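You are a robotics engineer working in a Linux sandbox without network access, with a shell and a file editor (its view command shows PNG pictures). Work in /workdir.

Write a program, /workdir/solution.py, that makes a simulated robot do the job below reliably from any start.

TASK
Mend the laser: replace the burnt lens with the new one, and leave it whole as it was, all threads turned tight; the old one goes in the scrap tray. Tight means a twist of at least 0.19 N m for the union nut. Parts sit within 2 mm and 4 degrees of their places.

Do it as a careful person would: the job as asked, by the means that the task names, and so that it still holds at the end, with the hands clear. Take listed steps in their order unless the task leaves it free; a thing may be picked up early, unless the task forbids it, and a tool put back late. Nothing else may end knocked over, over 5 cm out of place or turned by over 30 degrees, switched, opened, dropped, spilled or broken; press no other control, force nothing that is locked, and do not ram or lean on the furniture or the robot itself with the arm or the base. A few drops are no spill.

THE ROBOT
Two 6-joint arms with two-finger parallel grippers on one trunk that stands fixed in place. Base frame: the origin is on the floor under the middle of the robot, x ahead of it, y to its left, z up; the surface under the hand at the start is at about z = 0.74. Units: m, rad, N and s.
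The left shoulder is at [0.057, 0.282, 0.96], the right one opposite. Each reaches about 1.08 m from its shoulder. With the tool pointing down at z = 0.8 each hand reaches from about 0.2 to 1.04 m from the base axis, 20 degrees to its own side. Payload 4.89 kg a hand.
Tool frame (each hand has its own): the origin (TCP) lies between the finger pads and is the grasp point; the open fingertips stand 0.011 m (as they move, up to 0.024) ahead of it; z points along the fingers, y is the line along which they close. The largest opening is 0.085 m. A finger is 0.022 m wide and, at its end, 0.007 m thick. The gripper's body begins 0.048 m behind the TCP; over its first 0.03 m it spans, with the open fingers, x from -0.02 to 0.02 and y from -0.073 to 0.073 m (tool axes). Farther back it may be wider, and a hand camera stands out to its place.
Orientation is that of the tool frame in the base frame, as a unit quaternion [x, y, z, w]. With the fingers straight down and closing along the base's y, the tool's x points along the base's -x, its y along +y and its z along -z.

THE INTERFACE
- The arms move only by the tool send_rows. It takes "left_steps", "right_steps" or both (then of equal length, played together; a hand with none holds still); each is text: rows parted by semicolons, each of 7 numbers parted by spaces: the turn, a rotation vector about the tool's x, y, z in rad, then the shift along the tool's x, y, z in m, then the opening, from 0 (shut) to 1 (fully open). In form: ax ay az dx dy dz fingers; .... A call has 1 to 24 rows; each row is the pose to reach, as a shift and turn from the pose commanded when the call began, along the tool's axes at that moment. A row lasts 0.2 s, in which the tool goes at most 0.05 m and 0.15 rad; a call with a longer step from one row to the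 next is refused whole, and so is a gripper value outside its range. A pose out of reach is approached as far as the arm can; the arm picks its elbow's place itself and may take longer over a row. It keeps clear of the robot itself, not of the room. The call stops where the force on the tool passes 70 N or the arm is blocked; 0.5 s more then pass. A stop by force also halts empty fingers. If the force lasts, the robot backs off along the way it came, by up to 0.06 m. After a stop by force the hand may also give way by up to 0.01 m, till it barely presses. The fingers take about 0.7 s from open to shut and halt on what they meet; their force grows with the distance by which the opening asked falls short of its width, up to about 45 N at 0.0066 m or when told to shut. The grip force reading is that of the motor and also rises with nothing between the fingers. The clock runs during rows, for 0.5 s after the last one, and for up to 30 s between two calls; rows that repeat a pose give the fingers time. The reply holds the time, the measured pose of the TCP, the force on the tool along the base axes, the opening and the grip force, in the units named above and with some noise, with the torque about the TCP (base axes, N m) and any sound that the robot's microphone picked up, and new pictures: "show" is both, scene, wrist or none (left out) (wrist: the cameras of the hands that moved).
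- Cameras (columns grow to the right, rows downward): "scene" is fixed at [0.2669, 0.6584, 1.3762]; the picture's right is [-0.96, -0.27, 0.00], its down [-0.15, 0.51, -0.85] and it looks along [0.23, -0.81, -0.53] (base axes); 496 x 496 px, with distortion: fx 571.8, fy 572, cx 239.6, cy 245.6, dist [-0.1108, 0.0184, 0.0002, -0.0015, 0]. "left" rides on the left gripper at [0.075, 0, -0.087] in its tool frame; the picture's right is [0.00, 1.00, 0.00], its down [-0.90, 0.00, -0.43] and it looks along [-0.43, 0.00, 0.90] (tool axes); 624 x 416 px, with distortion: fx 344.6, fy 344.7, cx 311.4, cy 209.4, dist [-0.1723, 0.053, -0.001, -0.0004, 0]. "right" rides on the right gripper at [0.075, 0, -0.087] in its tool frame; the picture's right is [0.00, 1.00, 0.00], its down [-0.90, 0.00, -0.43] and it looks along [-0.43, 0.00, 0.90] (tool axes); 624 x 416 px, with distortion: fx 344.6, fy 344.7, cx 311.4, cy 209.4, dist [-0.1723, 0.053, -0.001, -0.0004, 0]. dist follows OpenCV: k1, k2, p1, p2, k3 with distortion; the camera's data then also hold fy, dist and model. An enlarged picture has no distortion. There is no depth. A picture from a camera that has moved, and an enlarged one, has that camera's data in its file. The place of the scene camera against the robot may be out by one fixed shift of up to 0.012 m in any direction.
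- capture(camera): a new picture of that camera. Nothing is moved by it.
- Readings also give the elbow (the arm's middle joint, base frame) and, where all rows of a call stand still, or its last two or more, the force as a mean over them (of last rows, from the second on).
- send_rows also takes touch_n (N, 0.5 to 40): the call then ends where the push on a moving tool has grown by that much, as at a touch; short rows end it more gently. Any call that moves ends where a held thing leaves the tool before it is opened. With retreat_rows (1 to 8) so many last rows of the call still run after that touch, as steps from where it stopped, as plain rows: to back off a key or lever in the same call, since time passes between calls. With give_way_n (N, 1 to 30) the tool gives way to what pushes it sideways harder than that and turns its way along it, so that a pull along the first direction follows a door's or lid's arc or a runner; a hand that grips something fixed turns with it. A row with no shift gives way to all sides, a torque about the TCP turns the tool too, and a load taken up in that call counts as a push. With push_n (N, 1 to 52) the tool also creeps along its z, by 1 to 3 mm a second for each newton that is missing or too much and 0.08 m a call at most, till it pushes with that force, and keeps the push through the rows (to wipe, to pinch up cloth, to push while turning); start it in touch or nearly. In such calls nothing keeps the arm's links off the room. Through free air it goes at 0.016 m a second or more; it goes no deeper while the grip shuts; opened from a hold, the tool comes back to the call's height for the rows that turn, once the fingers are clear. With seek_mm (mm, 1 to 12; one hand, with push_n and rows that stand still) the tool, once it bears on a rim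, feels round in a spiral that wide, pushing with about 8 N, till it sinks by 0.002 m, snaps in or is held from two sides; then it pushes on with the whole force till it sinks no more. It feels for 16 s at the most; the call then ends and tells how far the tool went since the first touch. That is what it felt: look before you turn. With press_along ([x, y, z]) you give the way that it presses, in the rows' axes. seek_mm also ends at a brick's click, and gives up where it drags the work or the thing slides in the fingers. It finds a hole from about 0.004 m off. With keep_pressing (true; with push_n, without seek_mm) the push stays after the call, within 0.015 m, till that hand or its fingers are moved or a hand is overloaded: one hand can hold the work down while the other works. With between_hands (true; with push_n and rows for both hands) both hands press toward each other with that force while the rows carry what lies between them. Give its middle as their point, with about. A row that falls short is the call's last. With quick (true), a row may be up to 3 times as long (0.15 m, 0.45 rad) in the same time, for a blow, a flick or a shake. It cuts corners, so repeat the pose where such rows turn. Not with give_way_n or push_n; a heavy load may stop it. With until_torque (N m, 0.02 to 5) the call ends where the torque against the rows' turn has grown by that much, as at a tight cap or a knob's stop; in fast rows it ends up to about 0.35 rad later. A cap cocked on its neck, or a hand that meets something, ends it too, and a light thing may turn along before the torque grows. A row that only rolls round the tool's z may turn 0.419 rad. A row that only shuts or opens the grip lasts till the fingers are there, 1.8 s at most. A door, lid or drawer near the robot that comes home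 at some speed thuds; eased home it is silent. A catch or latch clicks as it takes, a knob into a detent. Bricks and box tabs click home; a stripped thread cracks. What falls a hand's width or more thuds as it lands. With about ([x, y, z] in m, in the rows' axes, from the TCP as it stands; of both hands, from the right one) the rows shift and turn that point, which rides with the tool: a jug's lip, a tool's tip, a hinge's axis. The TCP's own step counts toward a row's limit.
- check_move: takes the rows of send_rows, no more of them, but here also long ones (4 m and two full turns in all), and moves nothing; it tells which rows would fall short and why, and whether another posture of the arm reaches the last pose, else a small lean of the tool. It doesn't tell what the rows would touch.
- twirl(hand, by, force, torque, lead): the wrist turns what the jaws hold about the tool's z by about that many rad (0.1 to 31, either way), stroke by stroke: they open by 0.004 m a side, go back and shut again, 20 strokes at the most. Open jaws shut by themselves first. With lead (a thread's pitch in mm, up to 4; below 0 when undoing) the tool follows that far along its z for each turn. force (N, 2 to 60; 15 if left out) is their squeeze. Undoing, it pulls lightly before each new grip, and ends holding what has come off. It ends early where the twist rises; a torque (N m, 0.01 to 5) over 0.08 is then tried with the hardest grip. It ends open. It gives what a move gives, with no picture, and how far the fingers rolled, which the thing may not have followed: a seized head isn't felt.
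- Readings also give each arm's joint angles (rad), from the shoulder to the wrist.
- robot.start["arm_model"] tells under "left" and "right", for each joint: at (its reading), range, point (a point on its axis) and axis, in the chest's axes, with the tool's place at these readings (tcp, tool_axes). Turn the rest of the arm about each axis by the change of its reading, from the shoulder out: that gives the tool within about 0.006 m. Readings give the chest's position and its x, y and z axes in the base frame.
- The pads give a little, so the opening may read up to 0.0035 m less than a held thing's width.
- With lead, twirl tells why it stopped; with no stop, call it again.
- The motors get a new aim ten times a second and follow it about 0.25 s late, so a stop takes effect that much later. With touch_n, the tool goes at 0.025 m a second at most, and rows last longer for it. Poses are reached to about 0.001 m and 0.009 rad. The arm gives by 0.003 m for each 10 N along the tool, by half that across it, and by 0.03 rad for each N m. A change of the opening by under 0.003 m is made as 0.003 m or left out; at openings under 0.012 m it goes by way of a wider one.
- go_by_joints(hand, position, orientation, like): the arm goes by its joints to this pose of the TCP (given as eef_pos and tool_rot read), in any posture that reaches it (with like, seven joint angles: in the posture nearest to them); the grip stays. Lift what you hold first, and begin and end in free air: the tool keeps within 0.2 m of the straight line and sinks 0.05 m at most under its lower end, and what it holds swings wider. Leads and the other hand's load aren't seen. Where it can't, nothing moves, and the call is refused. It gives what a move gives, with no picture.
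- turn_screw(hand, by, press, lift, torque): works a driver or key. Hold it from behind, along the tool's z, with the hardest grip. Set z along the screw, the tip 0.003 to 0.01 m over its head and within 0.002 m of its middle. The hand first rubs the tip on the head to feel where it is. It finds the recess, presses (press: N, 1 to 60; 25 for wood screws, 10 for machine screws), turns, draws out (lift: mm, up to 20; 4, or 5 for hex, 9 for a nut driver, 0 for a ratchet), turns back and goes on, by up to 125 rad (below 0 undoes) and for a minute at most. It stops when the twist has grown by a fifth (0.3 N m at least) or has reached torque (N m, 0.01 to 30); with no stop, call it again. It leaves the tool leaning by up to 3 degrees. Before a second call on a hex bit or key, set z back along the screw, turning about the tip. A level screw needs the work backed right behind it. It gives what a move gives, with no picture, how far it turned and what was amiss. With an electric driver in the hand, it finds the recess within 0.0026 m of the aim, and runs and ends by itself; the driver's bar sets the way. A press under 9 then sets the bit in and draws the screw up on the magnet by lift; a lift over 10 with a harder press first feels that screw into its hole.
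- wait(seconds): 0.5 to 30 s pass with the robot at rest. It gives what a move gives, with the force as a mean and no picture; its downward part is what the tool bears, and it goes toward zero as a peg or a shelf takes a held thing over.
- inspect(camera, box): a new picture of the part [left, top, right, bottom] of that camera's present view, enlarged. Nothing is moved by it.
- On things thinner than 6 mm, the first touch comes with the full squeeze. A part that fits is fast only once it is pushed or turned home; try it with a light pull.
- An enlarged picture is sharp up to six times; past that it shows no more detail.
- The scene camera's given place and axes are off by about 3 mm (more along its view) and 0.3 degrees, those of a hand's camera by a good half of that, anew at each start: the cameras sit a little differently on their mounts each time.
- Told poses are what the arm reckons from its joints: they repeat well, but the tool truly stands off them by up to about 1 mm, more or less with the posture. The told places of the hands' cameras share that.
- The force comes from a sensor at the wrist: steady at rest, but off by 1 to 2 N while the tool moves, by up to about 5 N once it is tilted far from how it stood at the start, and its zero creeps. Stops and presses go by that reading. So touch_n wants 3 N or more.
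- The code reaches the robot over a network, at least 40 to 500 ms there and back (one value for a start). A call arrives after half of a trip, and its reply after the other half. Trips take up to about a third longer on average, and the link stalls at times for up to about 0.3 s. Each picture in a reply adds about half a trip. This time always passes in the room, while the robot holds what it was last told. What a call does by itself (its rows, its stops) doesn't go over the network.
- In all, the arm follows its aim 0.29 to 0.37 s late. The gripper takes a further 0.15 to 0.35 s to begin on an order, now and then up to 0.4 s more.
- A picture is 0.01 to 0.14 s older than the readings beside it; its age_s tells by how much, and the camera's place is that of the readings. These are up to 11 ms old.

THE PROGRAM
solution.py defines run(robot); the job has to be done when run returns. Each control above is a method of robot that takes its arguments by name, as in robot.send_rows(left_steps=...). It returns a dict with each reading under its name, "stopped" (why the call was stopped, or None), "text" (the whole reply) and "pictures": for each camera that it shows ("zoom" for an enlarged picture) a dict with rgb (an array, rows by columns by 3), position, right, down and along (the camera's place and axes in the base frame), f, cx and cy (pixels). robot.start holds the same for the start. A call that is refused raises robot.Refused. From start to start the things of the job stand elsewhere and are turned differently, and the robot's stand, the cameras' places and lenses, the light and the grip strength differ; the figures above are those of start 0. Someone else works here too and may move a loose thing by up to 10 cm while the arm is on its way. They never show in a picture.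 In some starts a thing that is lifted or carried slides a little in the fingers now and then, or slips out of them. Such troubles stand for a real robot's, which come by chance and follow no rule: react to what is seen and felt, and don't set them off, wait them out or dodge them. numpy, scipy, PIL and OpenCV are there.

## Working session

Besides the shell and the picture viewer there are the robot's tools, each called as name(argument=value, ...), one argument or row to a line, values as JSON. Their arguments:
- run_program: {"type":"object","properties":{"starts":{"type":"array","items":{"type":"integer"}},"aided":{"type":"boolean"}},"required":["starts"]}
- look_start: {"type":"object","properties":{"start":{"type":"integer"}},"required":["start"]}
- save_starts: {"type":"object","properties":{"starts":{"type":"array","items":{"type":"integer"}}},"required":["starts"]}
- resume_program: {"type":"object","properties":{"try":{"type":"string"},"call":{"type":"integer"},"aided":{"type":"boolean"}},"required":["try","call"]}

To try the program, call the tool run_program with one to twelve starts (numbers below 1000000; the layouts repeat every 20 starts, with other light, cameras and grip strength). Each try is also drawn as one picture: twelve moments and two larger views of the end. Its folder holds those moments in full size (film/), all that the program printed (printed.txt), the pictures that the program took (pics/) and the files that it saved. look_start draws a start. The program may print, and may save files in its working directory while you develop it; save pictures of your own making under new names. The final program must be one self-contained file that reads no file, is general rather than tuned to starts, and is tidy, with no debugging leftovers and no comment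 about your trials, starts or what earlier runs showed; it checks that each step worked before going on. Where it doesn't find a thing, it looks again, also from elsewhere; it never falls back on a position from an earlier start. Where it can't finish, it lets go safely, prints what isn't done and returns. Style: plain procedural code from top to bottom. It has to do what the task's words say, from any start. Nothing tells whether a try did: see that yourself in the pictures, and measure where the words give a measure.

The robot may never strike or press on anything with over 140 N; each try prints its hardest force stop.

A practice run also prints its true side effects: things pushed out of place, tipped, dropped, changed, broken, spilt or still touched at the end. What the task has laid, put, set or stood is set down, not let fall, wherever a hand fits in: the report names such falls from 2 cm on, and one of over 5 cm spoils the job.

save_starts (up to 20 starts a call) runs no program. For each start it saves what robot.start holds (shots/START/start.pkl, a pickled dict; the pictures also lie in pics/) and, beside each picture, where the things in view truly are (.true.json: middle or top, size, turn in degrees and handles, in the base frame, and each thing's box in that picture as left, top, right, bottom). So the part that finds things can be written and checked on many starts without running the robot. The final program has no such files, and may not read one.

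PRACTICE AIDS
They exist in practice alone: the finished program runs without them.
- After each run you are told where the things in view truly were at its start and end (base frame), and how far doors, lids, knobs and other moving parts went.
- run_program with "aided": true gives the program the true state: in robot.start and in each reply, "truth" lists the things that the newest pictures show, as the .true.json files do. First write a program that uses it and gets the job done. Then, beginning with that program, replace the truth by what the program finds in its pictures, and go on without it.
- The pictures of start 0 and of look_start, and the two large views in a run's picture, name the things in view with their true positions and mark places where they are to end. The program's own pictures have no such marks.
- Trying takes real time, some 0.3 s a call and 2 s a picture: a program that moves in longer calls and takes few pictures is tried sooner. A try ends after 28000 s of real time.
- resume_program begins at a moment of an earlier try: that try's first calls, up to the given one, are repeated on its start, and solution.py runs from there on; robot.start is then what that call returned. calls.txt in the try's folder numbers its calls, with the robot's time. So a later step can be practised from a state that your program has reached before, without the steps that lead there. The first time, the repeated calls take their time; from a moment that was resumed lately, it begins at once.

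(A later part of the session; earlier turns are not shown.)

```bash
cd /workdir && wc -l main.py && sed -n 1,400p main.py
```

```text
1125 main.py
"""Replace the burnt lens of a laser head, with the right arm and its camera.

The union nut is unscrewed and parked, the rings and cones above the lens are lifted off together and parked, the
burnt lens is set down in the scrap tray, and the head is built up again on the new lens and tightened. Parts that
slip or are moved are looked for, stood upright if they have toppled, and put back in their order.
"""
from functools import lru_cache
from types import SimpleNamespace

import cv2
import numpy as np
from scipy.ndimage import distance_transform_edt, maximum_filter
from scipy.spatial.transform import Rotation

MM = 0.001
EAST, NORTH, UP = np.eye(3)
FULL_OPENING = 0.085
MOST_LEAN = 0.75
LEANS = MOST_LEAN * np.linspace(-1, 1, 5)
CELL = 0.005
TRIES = 5
EDGE = 0.25
YAWS = 0.3 * np.arange(-16, 17)
BLURS = (3.0, 2.2, 1.4, 1.0, 0.6, 0.6)

PITCH = 0.0015
THREAD_LENGTH = 0.0045
STROKE_YAWS = (-1.5, 1.64)
TIGHT = 0.4

TRAY_HALF = np.array([0.06, 0.05])
TRAY_HEIGHT = 0.025
TRAY_FLOOR = 0.004

# The parts are solids of revolution, given as (radius, height) in mm: the outline outside and in the bore, the rims
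# that show as edges, and rings just under the skin that show the colour. seat is the height of the foot over the
# table when the part is fitted, and clear is the height of the head without this part and those above it.
RING_BORE = [(15.5, 0), (15.5, 4.3), (10.7, 4.3)]
LENS = dict(seat=75, clear=79, colour='red',
            outside=[(22, 0), (22, 12), (14, 12), (14, 16)], bore=RING_BORE + [(0, 4.3)],
            rims=[(22, 0.4), (22, 11.3), (13.9, 16), (10.9, 15.8), (15.5, 0), (10.7, 4.3)],
            skin=[(18.5, 1.2), (20.8, 6), (18, 10.8)], window=[(6, 5.5), (6, 14.8)])
PARTS = {
    'burnt lens': dict(LENS, glass='sooty'),
    'new lens': dict(LENS, glass='pale'),
    'seal ring': dict(seat=87, clear=91, colour='pale',
                      outside=[(22, 0), (22, 10), (14, 10), (14, 14)], bore=RING_BORE,
                      rims=[(22, 0), (22, 10.2), (13.9, 14), (10.7, 14), (15.5, 0), (10.7, 4.3)],
                      skin=[(18.5, 1.2), (20.8, 5), (18, 8.8)]),
    'powder ring': dict(seat=97, clear=101, colour='yellow',
                        outside=[(22, 0), (22, 12), (14, 12), (14, 16)], bore=RING_BORE,
                        rims=[(22, 0.2), (22, 11.5), (13.9, 16), (10.7, 16), (15.5, 0), (10.7, 4.3)],
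                        skin=[(18.5, 1.2), (20.8, 6), (18, 10.8)]),
    'inner cone': dict(seat=109, clear=113, colour='grey',
                       outside=[(22, 0), (22, 10), (15, 10), (4, 36)], bore=RING_BORE + [(2, 36)],
                       rims=[(22, 0), (21.8, 10.2), (15, 10.2), (4, 36), (1.8, 36), (15.3, 0)],
                       skin=[(18.5, 1.2), (20.8, 5), (18, 8.8), (9.5, 19), (5, 30)]),
    'outer cone': dict(seat=119, clear=145, colour='copper',
                       outside=[(22, 0), (22, 10), (18, 10), (7, 34)], bore=[(15.3, 0), (15.3, 10), (3.5, 34)],
                       rims=[(22, 0.3), (21.7, 10), (18, 10), (7, 34), (3.5, 34), (15.3, 0)],
                       skin=[(18.5, 1.2), (20.8, 5), (13.6, 17), (8.6, 28)]),
    'nut': dict(seat=64, clear=153, colour='dark',
                outside=[(29, 0), (29, 69), (27, 71)], bore=[(24, 0), (24, 65), (18.8, 65)],
                rims=[(29, 0.5), (29, 69), (27.1, 71.1), (18.8, 71.1)],
                skin=[(26.5, 1.2), (27.8, 12), (27.8, 35), (27.8, 58), (25, 69.8), (21.5, 69.8)]),
}
STACK = ('seal ring', 'powder ring', 'inner cone', 'outer cone')
HEAD_HEIGHT = PARTS['nut']['clear'] * MM


class Slipped(Exception):
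    """The part is not, or no longer, properly in the fingers."""


class Stuck(Exception):
    """The job cannot go on."""


# ---------------------------------------------------------------- shapes

def apart(points, point):
    """The level distance."""
    return np.linalg.norm((points - point)[..., :2], axis=-1)


def circle(radius, height, count=16):
    angle = np.linspace(0, 2 * np.pi, count, endpoint=False)
    return np.stack([radius * np.cos(angle), radius * np.sin(angle), np.full(count, height)], 1)


def grid_round(centre, half, step):
    """A square of level points round a point, as rows x columns x 3."""
    line = np.arange(-round(half / step), round(half / step) + 1) * step
    return centre + line[:, None, None] * EAST + line[None, :, None] * NORTH


@lru_cache(None)
def pile_of(*names):
    """The shape, in metres, of one part or of several that sit in one another, lowest first."""
    first = PARTS[names[0]]
    pile = SimpleNamespace(names=names, seat=first['seat'] * MM, clear=first['clear'] * MM,
                           sections=[], rims=[], skin=[])
    for part in map(PARTS.get, names):
        lines = {key: (np.array(part[key]) + [0, part['seat'] - first['seat']]) * MM
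                 for key in ('outside', 'bore', 'rims', 'skin', 'window') if key in part}
        pile.sections.append((lines['outside'], lines['bore']))
        pile.rims += [circle(*rim, 96) for rim in lines['rims']]
        pile.skin += [(np.vstack([circle(*ring) for ring in lines[key]]), part[colour])
                      for key, colour in (('skin', 'colour'), ('window', 'glass')) if key in lines]
    pile.rims = np.array(pile.rims)
    pile.outline = np.vstack([outside for outside, _ in pile.sections])
    pile.radius, pile.height = pile.outline.max(0)
    pile.grip = 0.0455 if 'nut' in names else min(pile.sections[-1][0][1, 1] / 2, 0.011)
    return pile


def thing_at(pile, foot, axis=UP):
    """A pile in a pose, with its middle, its lowest and highest level, and the radius that it covers on the table."""
    slant = np.hypot(*axis[:2])
    level, spread = foot[2] + pile.outline[:, 1] * axis[2], pile.outline[:, 0] * slant
    return SimpleNamespace(pile=pile, foot=foot, axis=axis, middle=foot + axis * pile.height / 2,
                           low=(level - spread).min(), high=(level + spread).max(),
                           radius=np.hypot(pile.radius, slant * pile.height / 2), upright=axis[2] > 0.98,
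                           frame=Rotation.align_vectors([axis], [UP])[0].as_matrix())


def resting_poses(pile, point):
    """The ways in which a pile can rest on a level place: upright, on its side, and a flat one upside down."""
    tilts = [np.pi / 2, 2.11] if 'cone' in pile.names[-1] else [np.pi / 2, np.pi]
    axes = [UP] + [axis for tilt in tilts for axis in circle(np.sin(tilt), np.cos(tilt), 16 if tilt < np.pi else 1)]
    things = [thing_at(pile, -axis * pile.height / 2, axis) for axis in axes]
    return [thing_at(pile, point + thing.foot - thing.low * UP, thing.axis) for thing in things]


def in_sight(thing, points, eye):
    """Which points, given in a thing's own frame, it does not itself hide from an eye."""
    sight = (eye - thing.foot) @ thing.frame - points
    sight /= np.linalg.norm(sight, axis=-1, keepdims=True)
    ray = points[..., None, :] + sight[..., None, :] * np.geomspace(0.002, 0.1, 20)[:, None]
    radius, height = np.hypot(ray[..., 0], ray[..., 1]), ray[..., 2]
    solid = [(radius < np.interp(height, outside[:, 1], outside[:, 0], 0, 0) - 0.0002)
             & (radius > np.interp(height, bore[:, 1], bore[:, 0]) - 0.001) for outside, bore in thing.pile.sections]
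    return ~np.any(solid, (0, -1))


# ---------------------------------------------------------------- pictures

def ramp(value, zero, one):
    return np.clip((value - zero) / (one - zero), 0, 1)


def colour_maps(rgb):
    """How much each pixel looks like each material. The table's wood is the reference for brightness and cast."""
    image = cv2.GaussianBlur(rgb.astype(np.float32) / 255, (0, 0), 0.8)
    hue, sat, val = cv2.split(cv2.cvtColor(image, cv2.COLOR_RGB2HSV))
    woody = (hue > 12) & (hue < 60) & (sat > 0.2) & (sat < 0.6) & (val > 0.25)
    usual = np.float32([0.7, 0.56, 0.4])
    reference = np.median(image[woody], axis=0) if woody.mean() > 0.03 else usual
    glaring_wood = (val > 0.97) & (hue > 20) & (hue < 65) & (sat > 0.1) & (sat < 0.45)
    unlike_paper = sat > 0.5 * (1 - reference[2] / reference[0])
    glare = ramp(val, 0.9, 0.97)
    hue, sat, val = cv2.split(cv2.cvtColor(image * (usual / reference), cv2.COLOR_RGB2HSV))
    hue = (hue + 90) % 360 - 90
    lit = ramp(val, 0.1, 0.18)
    wood = ramp(hue, 20, 25) * ramp(hue, 46, 41) * ramp(sat, 0.24, 0.3) * ramp(sat, 0.64, 0.57) * ramp(val, 0.3, 0.38)
    maps = {'wood': np.maximum(wood, glaring_wood & unlike_paper),
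            'red': ramp(hue, -25, -15) * ramp(hue, 15, 10) * ramp(sat, 0.2, 0.35) * lit,
            'copper': ramp(hue, 9, 14) * ramp(hue, 32, 27) * ramp(sat, 0.48, 0.58) * lit,
            'yellow': ramp(hue, 32, 37) * ramp(hue, 75, 65) * ramp(sat + 0.12 * glare, 0.55, 0.66) * lit,
            'dark': ramp(val, 0.54, 0.38) * ramp(sat * val, 0.17, 0.11),
            'grey': ramp(sat, 0.4, 0.28) * ramp(val, 0.12, 0.2) * (1 - 0.3 * ramp(val, 0.6, 0.75)) * ~glaring_wood,
            'pale': ramp(sat, 0.34, 0.24) * ramp(val, 0.36, 0.5) * ~glaring_wood}
    return dict(maps, sooty=(1 - maps['pale']) * (1 - maps['red']))


def gradients(rgb):
    image = cv2.GaussianBlur(np.sqrt(rgb.astype(np.float32) + 6), (0, 0), 0.6)
    return [cv2.Sobel(image, -1, *way) / 8 for way in ((1, 0), (0, 1))]


def project(pic, points):
    offset = points - pic['position']
    depth = np.maximum(offset @ pic['along'], 1e-3)
    x, y = offset @ pic['right'] / depth, offset @ pic['down'] / depth
    k1, k2, p1, p2, k3 = pic['dist']
    r2 = np.minimum(x * x + y * y, 3)
    k = 1 + r2 * (k1 + r2 * (k2 + r2 * k3))
    u = x * k + 2 * p1 * x * y + p2 * (r2 + 2 * x * x)
    v = y * k + 2 * p2 * x * y + p1 * (r2 + 2 * y * y)
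    return np.stack([pic['f'] * u + pic['cx'], pic['fy'] * v + pic['cy']], -1)


def sample(image, pixels):
    grid = pixels.reshape(-1, pixels.shape[-2], 2).astype(np.float32)
    return cv2.remap(image, grid, None, cv2.INTER_LINEAR).reshape(pixels.shape[:-1] + image.shape[2:])


def share(pic, colour, points, places):
    """For each place, how much of a patch of points round it has a colour in the picture (0 to 1)."""
    pixels = project(pic, places[:, None] + points)
    seen = sample(pic['open'], pixels)
    return (sample(pic[colour], pixels) * seen).sum(1) / np.maximum(seen.sum(1), 0.6 * len(points))


def peaks(places, score, least, spacing):
    """The places with the highest scores over a least one, best first and no nearer to one another than given."""
    found = []
    while score.max(initial=least) > least:
        found.append((score.max(), places[score.argmax()]))
        score = np.where(apart(places, found[-1][1]) < spacing, least, score)
    return found


def likeness(pics, thing, shifts):
    """For each shift of a thing, how well the pictures show its colours on its skin (0 to 1)."""
    score, count = np.ones(len(shifts)), 0
    for pic in pics:
        for points, colour in thing.pile.skin:
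            points = points[in_sight(thing, points, pic['position'])] @ thing.frame.T
            if len(points):
                weight = min(len(points) / 16, 1)
                score *= (0.02 + share(pic, colour, points, thing.foot + shifts)) ** weight
                count += weight
    return score ** (1 / max(count, 1))


def contrast(pics, thing, shifts):
    """For each shift of a thing, how free of its colour the pictures are just outside its outline (0.6 to 1)."""
    rims = thing.pile.rims[:, ::4].reshape(-1, 3) @ thing.frame.T
    shares = []
    for pic in pics:
        outward = Rotation.align_vectors([pic['position'] - thing.middle], [UP])[0].apply(circle(1, 0))
        halo = rims[np.argmax(rims @ outward.T, 0)] + 0.004 * outward
        halo = np.vstack([halo, (halo + np.roll(halo, 1, 0)) / 2])
        shares.append(share(pic, PARTS[thing.pile.names[-1]]['colour'], halo, thing.foot + shifts))
    return np.maximum(1 - 1.5 * np.mean(shares, 0), 0.6)


def rims_in_view(pic, thing):
    """The points on a thing's rims that a picture shows, their pixels, and the direction across the rim at each."""
    points = thing.foot + thing.pile.rims @ thing.frame.T
    pixels = project(pic, points)
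    normals = (np.roll(pixels, 1, 1) - np.roll(pixels, -1, 1))[..., ::-1] * [1, -1]
    normals /= np.linalg.norm(normals, axis=-1, keepdims=True) + 1e-9
    seen = ((pixels > 2) & (pixels < np.array(pic['rgb'].shape[1::-1]) - 3)).all(-1)
    seen &= in_sight(thing, thing.pile.rims, pic['position'])
    return points[seen], pixels[seen], normals[seen]


def fit_rims(pics, thing, shifts, turns=(), blurs=BLURS):
    """Shift and turn a thing, within about the given spans, till its rims lie on edges in the pictures.

    Returns the thing in its new pose, and how well rims and edges agree.
    """
    moves = np.array([[*shift, 0, 0, 0] for shift in shifts] + [[0, 0, 0, *turn] for turn in turns])
    across = np.arange(-40, 40.1, 0.5)
    random = np.random.default_rng(0)
    spread = np.eye(len(moves)) / 2
    for blur in blurs:
        edges, slopes = [], []
        for pic in pics:
            points, pixels, normals = rims_in_view(pic, thing)
            if len(points) < 30:
                return thing, 0.0
            strips = pixels[:, None] + normals[:, None] * across[:, None]
            change = sum(sample(pic['gradient'][way], strips) * normals[:, way, None, None] for way in (0, 1))
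            edges.append(np.linalg.norm(change, axis=-1))
            flow = moves[:, None, :3] + np.cross(moves[:, None, 3:], points - thing.middle)
            slopes.append(((project(pic, points + 0.01 * flow) - pixels) * normals).sum(-1) / 0.01)
        edge = np.vstack(edges)
        edge = edge / (edge + 0.2)
        ridge = cv2.GaussianBlur(edge, (0, 1), blur) - cv2.GaussianBlur(edge, (0, 1), 6 + 2 * blur)
        tried = random.normal(size=(1500, len(moves))) @ spread
        column = ((tried @ np.hstack(slopes) - across[0]) * 2 + 0.5).astype(int).clip(0, len(across) - 1)
        agreement = ridge[np.arange(len(ridge)), column].mean(1)
        ranked = tried[np.argsort(-agreement)]
        spread = 1.2 * np.linalg.cholesky(np.cov(ranked[:45].T)).T
        step = ranked[:1 if blur > 1 else 8].mean(0) @ moves
        axis = Rotation.from_rotvec(step[3:]).apply(thing.axis)
        thing = thing_at(thing.pile, thing.middle + step[:3] - axis * thing.pile.height / 2, axis)
    return thing, agreement.max()


def recognise(pics, guesses, span, on_head=False):
    """Of several guesses at what rests near a place and how, the one that the pictures bear out best, or None.

    The guesses are narrowed down by colour, by a rough fit of the rims and by a fine one.
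    """
    def colours(thing, shifts):
        return likeness(pics, thing, shifts) * (1 if on_head else contrast(pics, thing, shifts))

    if not pics:
        return None
    shifts = grid_round(np.zeros(3), span, 0.003).reshape(-1, 3)
    spans = np.diag([0.004, 0.004, 0.003])
    ranked = []
    for guess in guesses:
        score = colours(guess, shifts)
        foot = guess.foot + shifts[score > score.max() - 0.02].mean(0)
        if score.max() > 0.3:
            ranked.append((score.max(), guess.low, thing_at(guess.pile, foot, guess.axis)))
    for count, blurs in ((80, BLURS[:2]), (8, BLURS)):
        entries, ranked = sorted(ranked, key=lambda entry: -entry[0])[:count], []
        for _, floor, guess in entries:
            thing, agreement = fit_rims(pics, guess, spans, 0.15 * np.eye(3), blurs)
            extent = np.mean([len(rims_in_view(pic, thing)[0]) for pic in pics]) / 400
            merit = agreement * extent ** 0.4 * colours(thing, np.zeros((1, 3)))[0]
            ranked.append((merit / (1 + ((thing.low - floor) / 0.012) ** 2), floor, thing))
    merit, _, thing = max(ranked, key=lambda entry: entry[0], default=(0, 0, None))
    if merit < 0.075:
        return None
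    if abs(thing.axis[2]) > 0.98:
        axis = np.sign(thing.axis[2]) * UP
        thing = fit_rims(pics, thing_at(thing.pile, thing.middle - axis * thing.pile.height / 2, axis), spans)[0]
    return thing


def take_picture(job):
    """A picture from the hand, with its colour maps and the mask of what the fingers and their load leave open."""
    pic = dict(job.robot.capture(camera='right')['pictures']['right'])
    for key in ('position', 'right', 'down', 'along'):
        pic[key] = np.array(pic[key], float)
    pic['position'] += job.turn.apply(job.camera_error)
    pic.update(colour_maps(pic['rgb']), gradient=gradients(pic['rgb']), bare=False)
    half = job.width / 2 - 0.004
    (left, top), (right, _) = project(pic, job.position + job.turn.apply([[0.016, -half, 0.024], [0.016, half, 0.024]]))
    pic['open'] = np.ones(pic['rgb'].shape[:2], np.float32)
    pic['open'][int(top):, :int(left)] = pic['open'][int(top):, int(right):] = 0
    if job.held:
        load = load_at(job, job.position, job.turn)
        rims = project(pic, load.foot + load.pile.rims @ load.frame.T).reshape(-1, 2).astype(np.int32)
        cv2.fillConvexPoly(pic['open'], cv2.convexHull(rims), 0)
        cv2.polylines(pic['open'], [cv2.convexHull(rims)], True, 0, 25)
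    if job.wood is not None and pic['position'][2] > job.table + 0.19:
        seen = table_in_view(job, pic)
        wood = cv2.morphologyEx(pic['wood'], cv2.MORPH_OPEN, np.ones((7, 7), np.uint8))
        pic['bare'] = seen & (sample(wood, project(pic, job.cells)) > 0.3)
        job.wood[seen] = pic['bare'][seen]
        job.ever_bare |= pic['bare']
    return pic


# ---------------------------------------------------------------- the arm

def tool_turn(yaw, lean=0.0):
    """Fingers down, the camera on the robot's side at yaw 0; a positive lean tips the fingers away from the camera."""
    return Rotation.from_euler('ZY', [yaw, np.pi - lean])


def load_at(job, position, turn):
    """The held pile, as it is when the tool has this pose."""
    return thing_at(job.held.pile, position + turn.apply(job.held.foot), turn.apply(job.held.axis))


def note_readings(job, reply):
    job.position = np.array(reply['right_eef_pos'], float)
    job.turn = Rotation.from_quat(reply['right_tool_rot'])
    job.twist = reply['right_wrist_torque'][2]
    job.width = reply['right_width']
    job.pan = reply['right_joint angles'][0]


def set_aim(job, position, turn):
    """Keep track of the commanded pose, which the rows count from. The yaw is unwrapped along the wrist's range."""
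    job.aim, job.aim_turn = position, turn
    x, y, z = turn.as_matrix().T
    job.yaw = job.pan + (np.arctan2(-y[0], y[1]) - job.pan + np.pi) % (2 * np.pi) - np.pi
    job.lean = np.arctan2(-x[2], -z[2])


def send(job, rows, **stops):
    """Play rows of (turn, shift) with the present opening. Returns whether the call was stopped."""
    text = '; '.join(' '.join(f'{value:.5f}' for value in (*row, job.opening / FULL_OPENING)) for row in rows)
    reply = job.robot.send_rows(right_steps=text, **stops)
    note_readings(job, reply)
    if reply['stopped'] or 'out of reach' in reply['text']:
        set_aim(job, job.position, job.turn)
    else:
        set_aim(job, job.aim + job.aim_turn.apply(rows[-1][3:]), job.aim_turn * Rotation.from_rotvec(rows[-1][:3]))
    if job.held and (job.width < 0.03 or 'left the tool' in reply['text']):
        raise Slipped
    return bool(reply['stopped'])


def move(job, target, yaw=None, lean=None, step=0.04, **stops):
    """Go straight to a pose. Returns whether something stopped the hand on the way."""
    goal = np.array([*target, job.yaw if yaw is None else yaw, job.lean if lean is None else lean])
    for _ in range(4):
        start = np.array([*job.aim, job.yaw, job.lean])
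        count = int(max(np.linalg.norm((goal - start)[:3]) / step, np.linalg.norm((goal - start)[3:]) / 0.13)) + 1
        back = job.aim_turn.inv()
        rows = [[*(back * tool_turn(*pose[3:])).as_rotvec(), *back.apply(pose[:3] - job.aim)]
                for pose in np.linspace(start, goal, count + 1)[1:25]]
        if send(job, rows, **stops):
            return True
        if count <= 24:
            break
    # Single readings scatter, so the tracked pose is only drawn a little toward each.
    error = (job.aim_turn.inv() * job.turn).as_rotvec()
    set_aim(job, job.aim + 0.25 * (job.position - job.aim), job.aim_turn * Rotation.from_rotvec(0.25 * error))
```

```bash
cd /workdir && sed -n 400,800p main.py
```

```text
    set_aim(job, job.aim + 0.25 * (job.position - job.aim), job.aim_turn * Rotation.from_rotvec(0.25 * error))
    return False


def travel(job, target, yaw, lean=0.0):
    """Rise till the hand and its load pass over the head, go across, and come down to the target."""
    height = job.table + HEAD_HEIGHT + 0.037
    if job.held:
        hang = max(-load_at(job, np.zeros(3), tool_turn(0, tilt)).low for tilt in np.linspace(job.lean, lean, 5))
        height = job.table + job.held.pile.clear + 0.012 + hang
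    height = max(height, min(target[2], job.aim[2]))
    legs = [(target, yaw, lean)]
    if target[2] < height - 0.005:
        legs.insert(0, ([*target[:2], height], yaw, lean))
    if job.aim[2] < height - 0.005:
        legs.insert(0, ([*job.aim[:2], height], None, None))
    for leg in legs:
        if move(job, *leg, step=0.025 if job.held else 0.04):
            raise Stuck('the arm met something on its way')


def set_fingers(job, opening):
    job.opening = min(opening, FULL_OPENING)
    send(job, [np.zeros(6)] * 2)


def roll(job, angle, rise=0.0, step=0.4, **stops):
    """Roll the tool about its own axis, anticlockwise seen from above. Returns whether the call was stopped."""
    count = min(int(abs(angle) / step) + 1, 24)
    return send(job, [np.array([0, 0, -angle, 0, 0, -rise]) * (row + 1) / count for row in range(count)], **stops)


def spare_reach(job, position, yaw, lean=0.0):
    """How much farther out the arm could take the tool from this pose; also small near the ends of the wrist's roll."""
    wrist = position - tool_turn(yaw, lean).apply([0, 0, 0.242]) - job.shoulder
    distance = max(np.hypot(*wrist[:2]), 0.14)
    longest = np.hypot(np.sqrt(max(0.817 ** 2 - wrist[2] ** 2, 0)) + 0.1 * np.cos(lean), 0.133)
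    pan = np.arctan2(wrist[1], wrist[0]) - np.arcsin(0.133 / distance)
    return min(longest - distance, distance - 0.2, 0.2 * (2.9 - abs(yaw - pan)))


def within_reach(job, position):
    """The position itself, or the nearest one toward the shoulder that the upright tool reaches with some to spare."""
    outward = (position - job.shoulder) * [1, 1, 0]
    return position - outward / np.linalg.norm(outward) * max(0.02 - spare_reach(job, position, 0.0), 0)


def park_left_arm(robot):
    position = np.array(robot.start['left_eef_pos'], float)
    way = np.array([min(position[0], 0.45), max(position[1], 0.5), max(position[2], 1.12)]) - position
    shift = Rotation.from_quat(robot.start['left_tool_rot']).inv().apply(way)
    count = min(int(np.linalg.norm(way) / 0.04) + 1, 24)
    rows = [' '.join(f'{value:.4f}' for value in (0, 0, 0, *shift * (row + 1) / count, 1)) for row in range(count)]
    robot.send_rows(left_steps='; '.join(rows))


# ---------------------------------------------------------------- room on the table

def known_things(job):
    """Middle, radius and top of the head and of the loose piles."""
    return [(job.head, 0.031, job.table + HEAD_HEIGHT)] + [(thing.middle, thing.radius, thing.high)
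                                                           for thing in job.loose.values()]


def table_in_view(job, pic):
    """The cells of the table that a picture shows, with neither the hand nor a known thing before them."""
    seen = sample(pic['open'], project(pic, job.cells)) > 0.99
    sight = (pic['position'] - job.cells) / (pic['position'][2] - job.table)
    for middle, radius, top in known_things(job):
        for level in np.linspace(0.01, top - job.table, 8):
            seen &= apart(job.cells + level * sight, middle) > radius + 0.006
    return seen


def beyond_tray(job, points):
    """How far outside the scrap tray's rim points lie; negative inside."""
    centre, yaw = job.tray
    local = (points - centre) @ Rotation.from_euler('z', yaw).as_matrix()
    return (np.abs(local[..., :2]) - TRAY_HALF).max(-1)


def height_map(job, spared=lambda points: False):
    """How high things may stand over each cell, but for one in a spared area.

    What is not known is taken to rise steeply from its outline.
    """
    bare = job.wood | spared(job.cells)
    heights = np.where(bare, 0, np.minimum(0.005 + 1.5 * CELL * distance_transform_edt(~bare), 0.3))
    if job.tray is not None:
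        outside = beyond_tray(job, job.cells)
        heights[outside < 0.015] = np.minimum(heights[outside < 0.015], TRAY_HEIGHT)
        heights[outside < 0] = TRAY_HEIGHT
        heights[outside < -0.008] = 0
    for middle, radius, top in known_things(job):
        if not spared(middle):
            heights[apart(job.cells, middle) < radius] = top - job.table
    return heights


def room(job, heights, poses, opening):
    """For each pose (position, yaw, lean), the hand's gap to the things on the table, or its spare reach if less.

    A want of reach counts tenfold, since the gaps are reckoned cautiously and the reach is not.
    """
    half = opening / 2
    finger = [(0.006, half + 0.003, 0.016, 0.005), (-0.006, half + 0.003, 0.016, 0.005),
              (0, half + 0.009, -0.004, 0.012), (0, half + 0.016, -0.03, 0.016), (0, 0.05, -0.065, 0.02)]
    balls = np.array([(x, side * y, z, radius) for x, y, z, radius in finger for side in (-1, 1)]
                     + [(0, 0, -0.09, 0.042), (0, 0, -0.16, 0.05), (0, 0, -0.27, 0.12),
                        (0.075, 0, -0.087, 0.03), (0.045, 0, -0.1, 0.02)])
    distance = apart(job.cells, poses[0][0])
    near = (heights > 0) & (distance < np.where(heights > 0.06, 0.35, 0.17))
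    near &= (distance < 0.08) | (np.indices(near.shape) % 2 == 0).all(0)
    columns, tops = job.cells[near][:, :2], job.table + heights[near]
    gaps = []
    for position, yaw, lean in poses:
        centres = position + tool_turn(yaw, lean).apply(balls[:, :3])
        spare = spare_reach(job, position + tool_turn(yaw, lean).apply(-0.06 * abs(lean) * UP), yaw, lean)
        beside = np.linalg.norm(centres[:, None, :2] - columns, axis=-1)
        above = np.maximum(centres[:, 2:] - tops, 0)
        gaps.append((np.hypot(beside, above) - balls[:, 3:]).min(initial=min(spare, 10 * spare)))
    return np.array(gaps)


def roomiest(job, poses, gaps, bonus=0.0):
    """The pose with enough room and the least turning from where the hand is, and its room."""
    turning = np.array([0.001 * abs(yaw - job.yaw) + 0.01 * abs(lean) for _, yaw, lean in poses])
    best = np.argmax(np.minimum(gaps, 0.02) - turning + bonus * (gaps > 0.003))
    return poses[best], gaps[best]


def parking_pose(job, lean):
    """A place on bare table near the head, and a yaw, with room for the held pile and for the hand; or None."""
    heights = height_map(job)
    free = (CELL * distance_transform_edt((heights == 0) & job.wood))[::3, ::3].ravel()
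    places = job.cells[::3, ::3].reshape(-1, 3)
    distance = apart(places, job.shoulder)
    merit = 1 + np.minimum(free, 0.07) - 0.1 * apart(places, job.head) - 0.3 * np.maximum(distance - 0.8, 0)
    merit += EDGE * np.minimum(places[:, 0] - job.head[0], 0.06)
    merit[(free < job.held.radius + 0.008) | (distance > 0.88)] = 0
    # A pile that is left lying should have room for the hand to lean either way when it is taken again.
    lying = load_at(job, job.position, tool_turn(0, lean)).axis[2] < 0.7
    leans = [lean, -MOST_LEAN, MOST_LEAN] if lying else [lean]
    choices = []
    for value, place in peaks(places, merit, 0, 0.04)[:12]:
        options = [[(position_for(job, place, yaw, lean), yaw, tilt) for yaw in job.yaw + YAWS] for tilt in leans]
        gaps = np.array([room(job, heights, poses, job.width + 0.014) for poses in options])
        (_, yaw, _), gap = roomiest(job, options[0], np.minimum(gaps[0], np.maximum(gaps.min(0), 0.002)))
        if gap > 0:
            choices.append((value + 2 * min(gap, 0.02), len(choices), place, yaw))
    return max(choices)[2:] if choices else None


# ---------------------------------------------------------------- finding things

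def find_head(job):
    """Search the table from above for the black nut round the copper cone, and confirm it from straight over it."""
    whole = pile_of('nut', 'outer cone')
    shifts = grid_round(np.zeros(3), 0.33, 0.004).reshape(-1, 3)
    move(job, [*job.aim[:2], max(job.aim[2], 1.1)])
    for view in ([0.5, 0], [0.68, 0], [0.35, 0], [0.55, -0.25], [0.5, 0.2]):
        move(job, [*view, 1.12], 0.0, 0.0)
        guess = thing_at(whole, np.array([*view, job.table + whole.seat]))
        for _, foot in peaks(guess.foot + shifts, likeness([take_picture(job)], guess, shifts), 0.6, 0.04)[:2]:
            move(job, within_reach(job, np.array([*foot[:2], 1.06])), 0.0, 0.0)
            thing = recognise([take_picture(job)], [thing_at(whole, foot)], 0.03)
            if thing and thing.upright:
                return np.array([*thing.foot[:2], job.table])
    raise Stuck('the laser head was not found')


def measure_head(job):
    """Fix the head's axis, the table's height and the camera's mounting error, and map the table round the head."""
    job.cells = grid_round(job.head, 0.4, CELL)
    job.wood, job.ever_bare = np.zeros((2, *job.cells.shape[:2]), bool)
    feet, terms = [], []
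    for yaw in (0.0, 1.5, 3.0, STROKE_YAWS[0]):
        travel(job, job.head + 0.22 * UP, yaw)
        thing = fit_rims([take_picture(job)], on_seat(job, 'nut', 'outer cone'), [0.005 * EAST, 0.005 * NORTH])[0]
        feet.append(thing.foot[:2])
        terms.append(np.hstack([np.eye(2), job.turn.as_matrix()[:2, :2]]))
    # The mounting error turns with the hand and the head does not.
    job.head[:2] = np.linalg.lstsq(np.vstack(terms), np.hstack(feet), rcond=None)[0][:2]

    top = np.array([*job.head[:2], on_seat(job, 'nut').high + 0.022])
    set_fingers(job, 0.041)
    move(job, top + 0.012 * UP, STROKE_YAWS[0], 0.0)
    if not move(job, top - 0.012 * UP, step=0.001, touch_n=4):
        raise Stuck('the nut was not felt where it was seen')
    job.table += job.position[2] - top[2]
    job.head[2] = job.cells[..., 2] = job.table
    move(job, job.aim + 0.006 * UP)

    nut = on_seat(job, 'nut')
    set_fingers(job, FULL_OPENING)
    move(job, grip_position(nut, job.yaw, 0.0), step=0.005, touch_n=5)
    job.camera_error = job.turn.inv().apply(nut.foot - fit_rims([take_picture(job)], nut, 0.005 * np.eye(3))[0].foot)


def on_seat(job, *names):
    """These parts as they are when fitted to the head."""
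    return thing_at(pile_of(*names), job.head + pile_of(*names).seat * UP)


def look_over(job, point, level):
    """Two pictures of a point from different sides, from a level or from as much higher as things round it need."""
    set_fingers(job, FULL_OPENING)
    heights = height_map(job, lambda points: apart(points, point) < 0.035)
    yaws = job.yaw + YAWS
    for rise in (0, 0.04, 0.08, 0.14, 0.22):
        position = within_reach(job, np.array([*point[:2], level + rise]))
        gaps = room(job, heights, [(position, yaw, 0.0) for yaw in yaws], FULL_OPENING)
        sweeps = [yaws[[index, index + 5]][::way] for index in range(len(yaws) - 5) for way in (1, -1)
                  if gaps[index:index + 6].min() > 0.01]
        if sweeps:
            first, last = min(sweeps, key=lambda sweep: abs(sweep[0] - job.yaw) + 0.1 * abs(sweep[1]))
            if apart(job.aim, position) > 0.01 or abs(job.lean) + abs(first - job.yaw) > 0.1:
                travel(job, position, first)
            pics = []
            for yaw in (first, last):
                move(job, position, yaw, 0.0)
                pics.append(take_picture(job))
            job.wood |= pics[0]['bare']
            return pics
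    return []


def search_views(job):
    """Poses from which the whole work area round the head is seen."""
    views = [(0, 0, 0.0), (-0.1, 0.1, 1.5), (-0.1, -0.1, -1.5), (-0.05, 0, 3.0), (-0.05, 0.2, 0.0), (-0.05, -0.2, 0.0)]
    return [(within_reach(job, job.head + [x, y, 0.33]), yaw) for x, y, yaw in views]


def blobs(job, pic, names):
    """The places in a picture with a spot of a part's colour and about its size, as (name, place).

    Those come first that are near the head and where the table has been seen bare. Spots on large things, such as a
    drawing on a leaflet, are left out.
    """
    floor = job.ever_bare | (job.tray is not None and beyond_tray(job, job.cells) < 0)
    off_table = CELL * distance_transform_edt(~floor)
    seen = table_in_view(job, pic) & (floor | (maximum_filter(off_table, 21) < 0.06))
    if not seen.any():
        return []
    places = job.cells[seen]
    doubt = apart(places, job.head) + 0.4 * (off_table[seen] > 0)
    found = []
    for name in names:
        radius, colour = pile_of(name).radius, PARTS[name]['colour']
        score = (share(pic, colour, circle(0.7 * radius, radius), places)
                 * (1 - share(pic, colour, circle(1.9 * radius, radius), places)) ** 2)
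        found += [(merit, name, place)
                  for merit, place in peaks(places, (score > 0.25) * (2 + score - doubt), 0, 2 * radius)]
    return [entry[1:] for entry in sorted(found, key=lambda entry: -entry[0])]


def locate(job, names):
    """Find the loose pile that begins with the first of these parts, however it rests. The others may be in it."""
    spots = [(names[0], job.loose[names[0]].middle)] if names[0] in job.loose else []
    job.loose = {name: thing for name, thing in job.loose.items() if name not in names}
    runs = [names[first:last + 1] for last in range(len(names)) for first in range(last + 1)]
    missing, in_vain = set(names), []
    for view in [None] + search_views(job) * 2:
        if view:
            travel(job, *view)
            spots = [(name, place) for name, place in blobs(job, take_picture(job), sorted(missing))
                     if not any(name == other and apart(place, near) < 0.03 for other, near in in_vain)]
        for name, place in spots[:3]:
            if name not in missing:
                continue
            guesses = [guess for run in runs if missing.issuperset(run)
                       for guess in resting_poses(pile_of(*run), np.array([*place[:2], job.table]))]
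            thing = recognise(look_over(job, place, job.table + 0.12), guesses, 0.024)
            if thing and all(np.linalg.norm(thing.middle - other.middle) > 0.012 for other in job.loose.values()):
                job.loose[thing.pile.names[0]] = thing
                missing -= set(thing.pile.names)
            elif view:
                in_vain.append((name, place))
            if names[0] not in missing:
                return thing
    raise Stuck(f'the {names[0]} was not found')


def find_on_head(job, names):
    """Look at the head. Returns the pile there that begins with the first of these parts, or None."""
    guesses = [on_seat(job, *names[:count + 1]) for count in range(len(names))]
    pics = look_over(job, job.head, guesses[-1].high + 0.045)
    return recognise(pics, guesses, 0.009, on_head=True)


def spot_tray(job, pic):
    """The centre and the yaw of the scrap tray in this picture, or None."""
    edge = np.array([(side, along) for side in (-1, 1) for along in np.linspace(-1, 1, 7)])
    outline = np.vstack([edge, edge[:, ::-1]])

    def best(places, yaws, margin):
        found = []
        for yaw in yaws:
            middle, inside, outside = (
                share(pic, 'yellow', Rotation.from_euler('z', yaw).apply(np.c_[outline * half, np.zeros(len(outline))]),
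                      places + TRAY_HEIGHT * UP) for half in (0.6 * TRAY_HALF, TRAY_HALF - margin, TRAY_HALF + margin))
            score = middle * inside * (1 - outside)
            found.append((score.max(), yaw, places[score > score.max() - 0.02].mean(0)))
        return max(found)

    places = job.cells[::2, ::2].reshape(-1, 3)
    places = places[share(pic, 'yellow', circle(0.035, TRAY_HEIGHT), places) > 0.4]
    score, yaw, centre = best(places, np.arange(0, np.pi, 0.26), 0.012) if len(places) else (0, 0, None)
    if score < 0.45:
        return None
    _, yaw, centre = best(grid_round(centre, 0.016, 0.002).reshape(-1, 3), yaw + np.linspace(-0.3, 0.3, 13), 0.004)
    return centre, yaw


def locate_tray(job):
    """Find the scrap tray, first where it was last seen, and leave the hand over it."""
    views = search_views(job)
    for _ in range(15):
        aim = job.tray
        if aim is not None:
            travel(job, within_reach(job, aim[0] + 0.01 * EAST + 0.17 * UP), 0.0)
        elif views:
            travel(job, *views.pop(0))
        else:
            break
        job.tray = spot_tray(job, take_picture(job))
        if aim is not None and job.tray is not None and apart(job.tray[0], aim[0]) < 0.02:
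            return
    raise Stuck('the scrap tray was not found')


# ---------------------------------------------------------------- taking and putting

def grip_position(thing, yaw, lean):
    """Where the TCP goes to grip a pile; the fingers' lowest corners stay just over what the pile rests on."""
    turn = tool_turn(yaw, lean)
    by_its_ends = abs(turn.apply(NORTH) @ thing.axis) > 0.7
    point = thing.middle if by_its_ends else thing.foot + thing.pile.grip * thing.axis
    lowest = thing.low + 0.0025 + 0.0095 * np.cos(lean) + 0.011 * abs(np.sin(lean))
    return np.array([*point[:2], max(point[2], lowest)]) - turn.apply(0.0125 * UP)


def righting_lean(axis, lean):
    """The lean at which to put down a pile that is held at a lean, with an axis in the tool's frame.

    The pile is stood upright, or turned by a quarter toward it, if the hand can swing that far; else it stays as it is.
    """
    needed = np.arctan2(-axis[0], -axis[2])
    possible = np.clip(needed, -MOST_LEAN, MOST_LEAN)
    return possible if abs(possible - lean) > min(abs(needed - lean), 1.4) - 0.1 else lean


def choose_grip(job, thing):
    """The yaw and lean, and the width to close on, that give the hand room and let it right a toppled pile."""
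    def covered(points):
        along = np.clip((points - thing.foot) @ thing.axis, 0, thing.pile.height)
        return apart(points, thing.foot + np.multiply.outer(along, thing.axis)) < thing.pile.radius + 0.01

    heights = height_map(job, covered)
    heading = np.arctan2(thing.axis[1], thing.axis[0])
    kinds = [(2 * thing.pile.radius, job.yaw + YAWS if abs(thing.axis[2]) == 1 else heading + np.pi * np.arange(-2, 3))]
    if thing.pile.names == ('nut',) and abs(thing.axis[2]) < 0.3:
        kinds.append((thing.pile.height, heading + np.pi * np.arange(-1.5, 2)))
    choices = []
    for width, yaws in kinds:
        poses = [(grip_position(thing, yaw, lean), yaw, lean) for yaw in yaws for lean in LEANS]
        frames = np.array([tool_turn(yaw, lean).as_matrix() for _, yaw, lean in poses])
        gaps = room(job, heights, poses, min(width + 0.018, FULL_OPENING))
        for failed in job.failed_grips:
            gaps -= 0.02 * (abs(frames[:, :, 1] @ failed[:, 1]) > 0.9) * (frames[:, :, 2] @ failed[:, 2] > 0.95)
        swings = np.array([abs(righting_lean(thing.axis @ frame, lean) - lean)
                           for frame, (_, _, lean) in zip(frames, poses)])
        to_be_righted = width == kinds[0][0] and thing.pile.names != ('burnt lens',)
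        (_, yaw, lean), gap = roomiest(job, poses, gaps, 0.03 * swings * to_be_righted)
        choices.append((min(gap, 0.003), -width, yaw, lean))
    _, width, yaw, lean = max(choices)
    return yaw, lean, -width


def close_on(job, thing, width):
    """Shut the fingers on a pile and check that it is between them."""
    set_fingers(job, 0.0)
    if abs(job.width - width) > 0.004:
        raise Slipped
    back = job.turn.inv()
    middle, axis = back.apply(thing.middle - job.position) * [1, 0, 1], back.apply(thing.axis)
    job.held = thing_at(thing.pile, middle - axis * thing.pile.height / 2, axis)


def reach_for(job, thing, yaw, lean, width):
    """Bring the open fingers round a pile, feeling for anything in the way. Returns it as it was seen from close by."""
    set_fingers(job, width + 0.018)
    position = grip_position(thing, yaw, lean)
    back = tool_turn(yaw, lean).apply(-UP) * (thing.high + 0.032 - position[2]) / np.cos(lean)
    travel(job, position + back, yaw, lean)
    if thing.pile.names[0] in job.loose:
        thing, agreement = fit_rims([take_picture(job)], thing, [0.004 * EAST, 0.004 * NORTH])
        if agreement < 0.08:
            raise Slipped
        position = grip_position(thing, yaw, lean)
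    move(job, position + 0.9 * back, yaw, lean)
```

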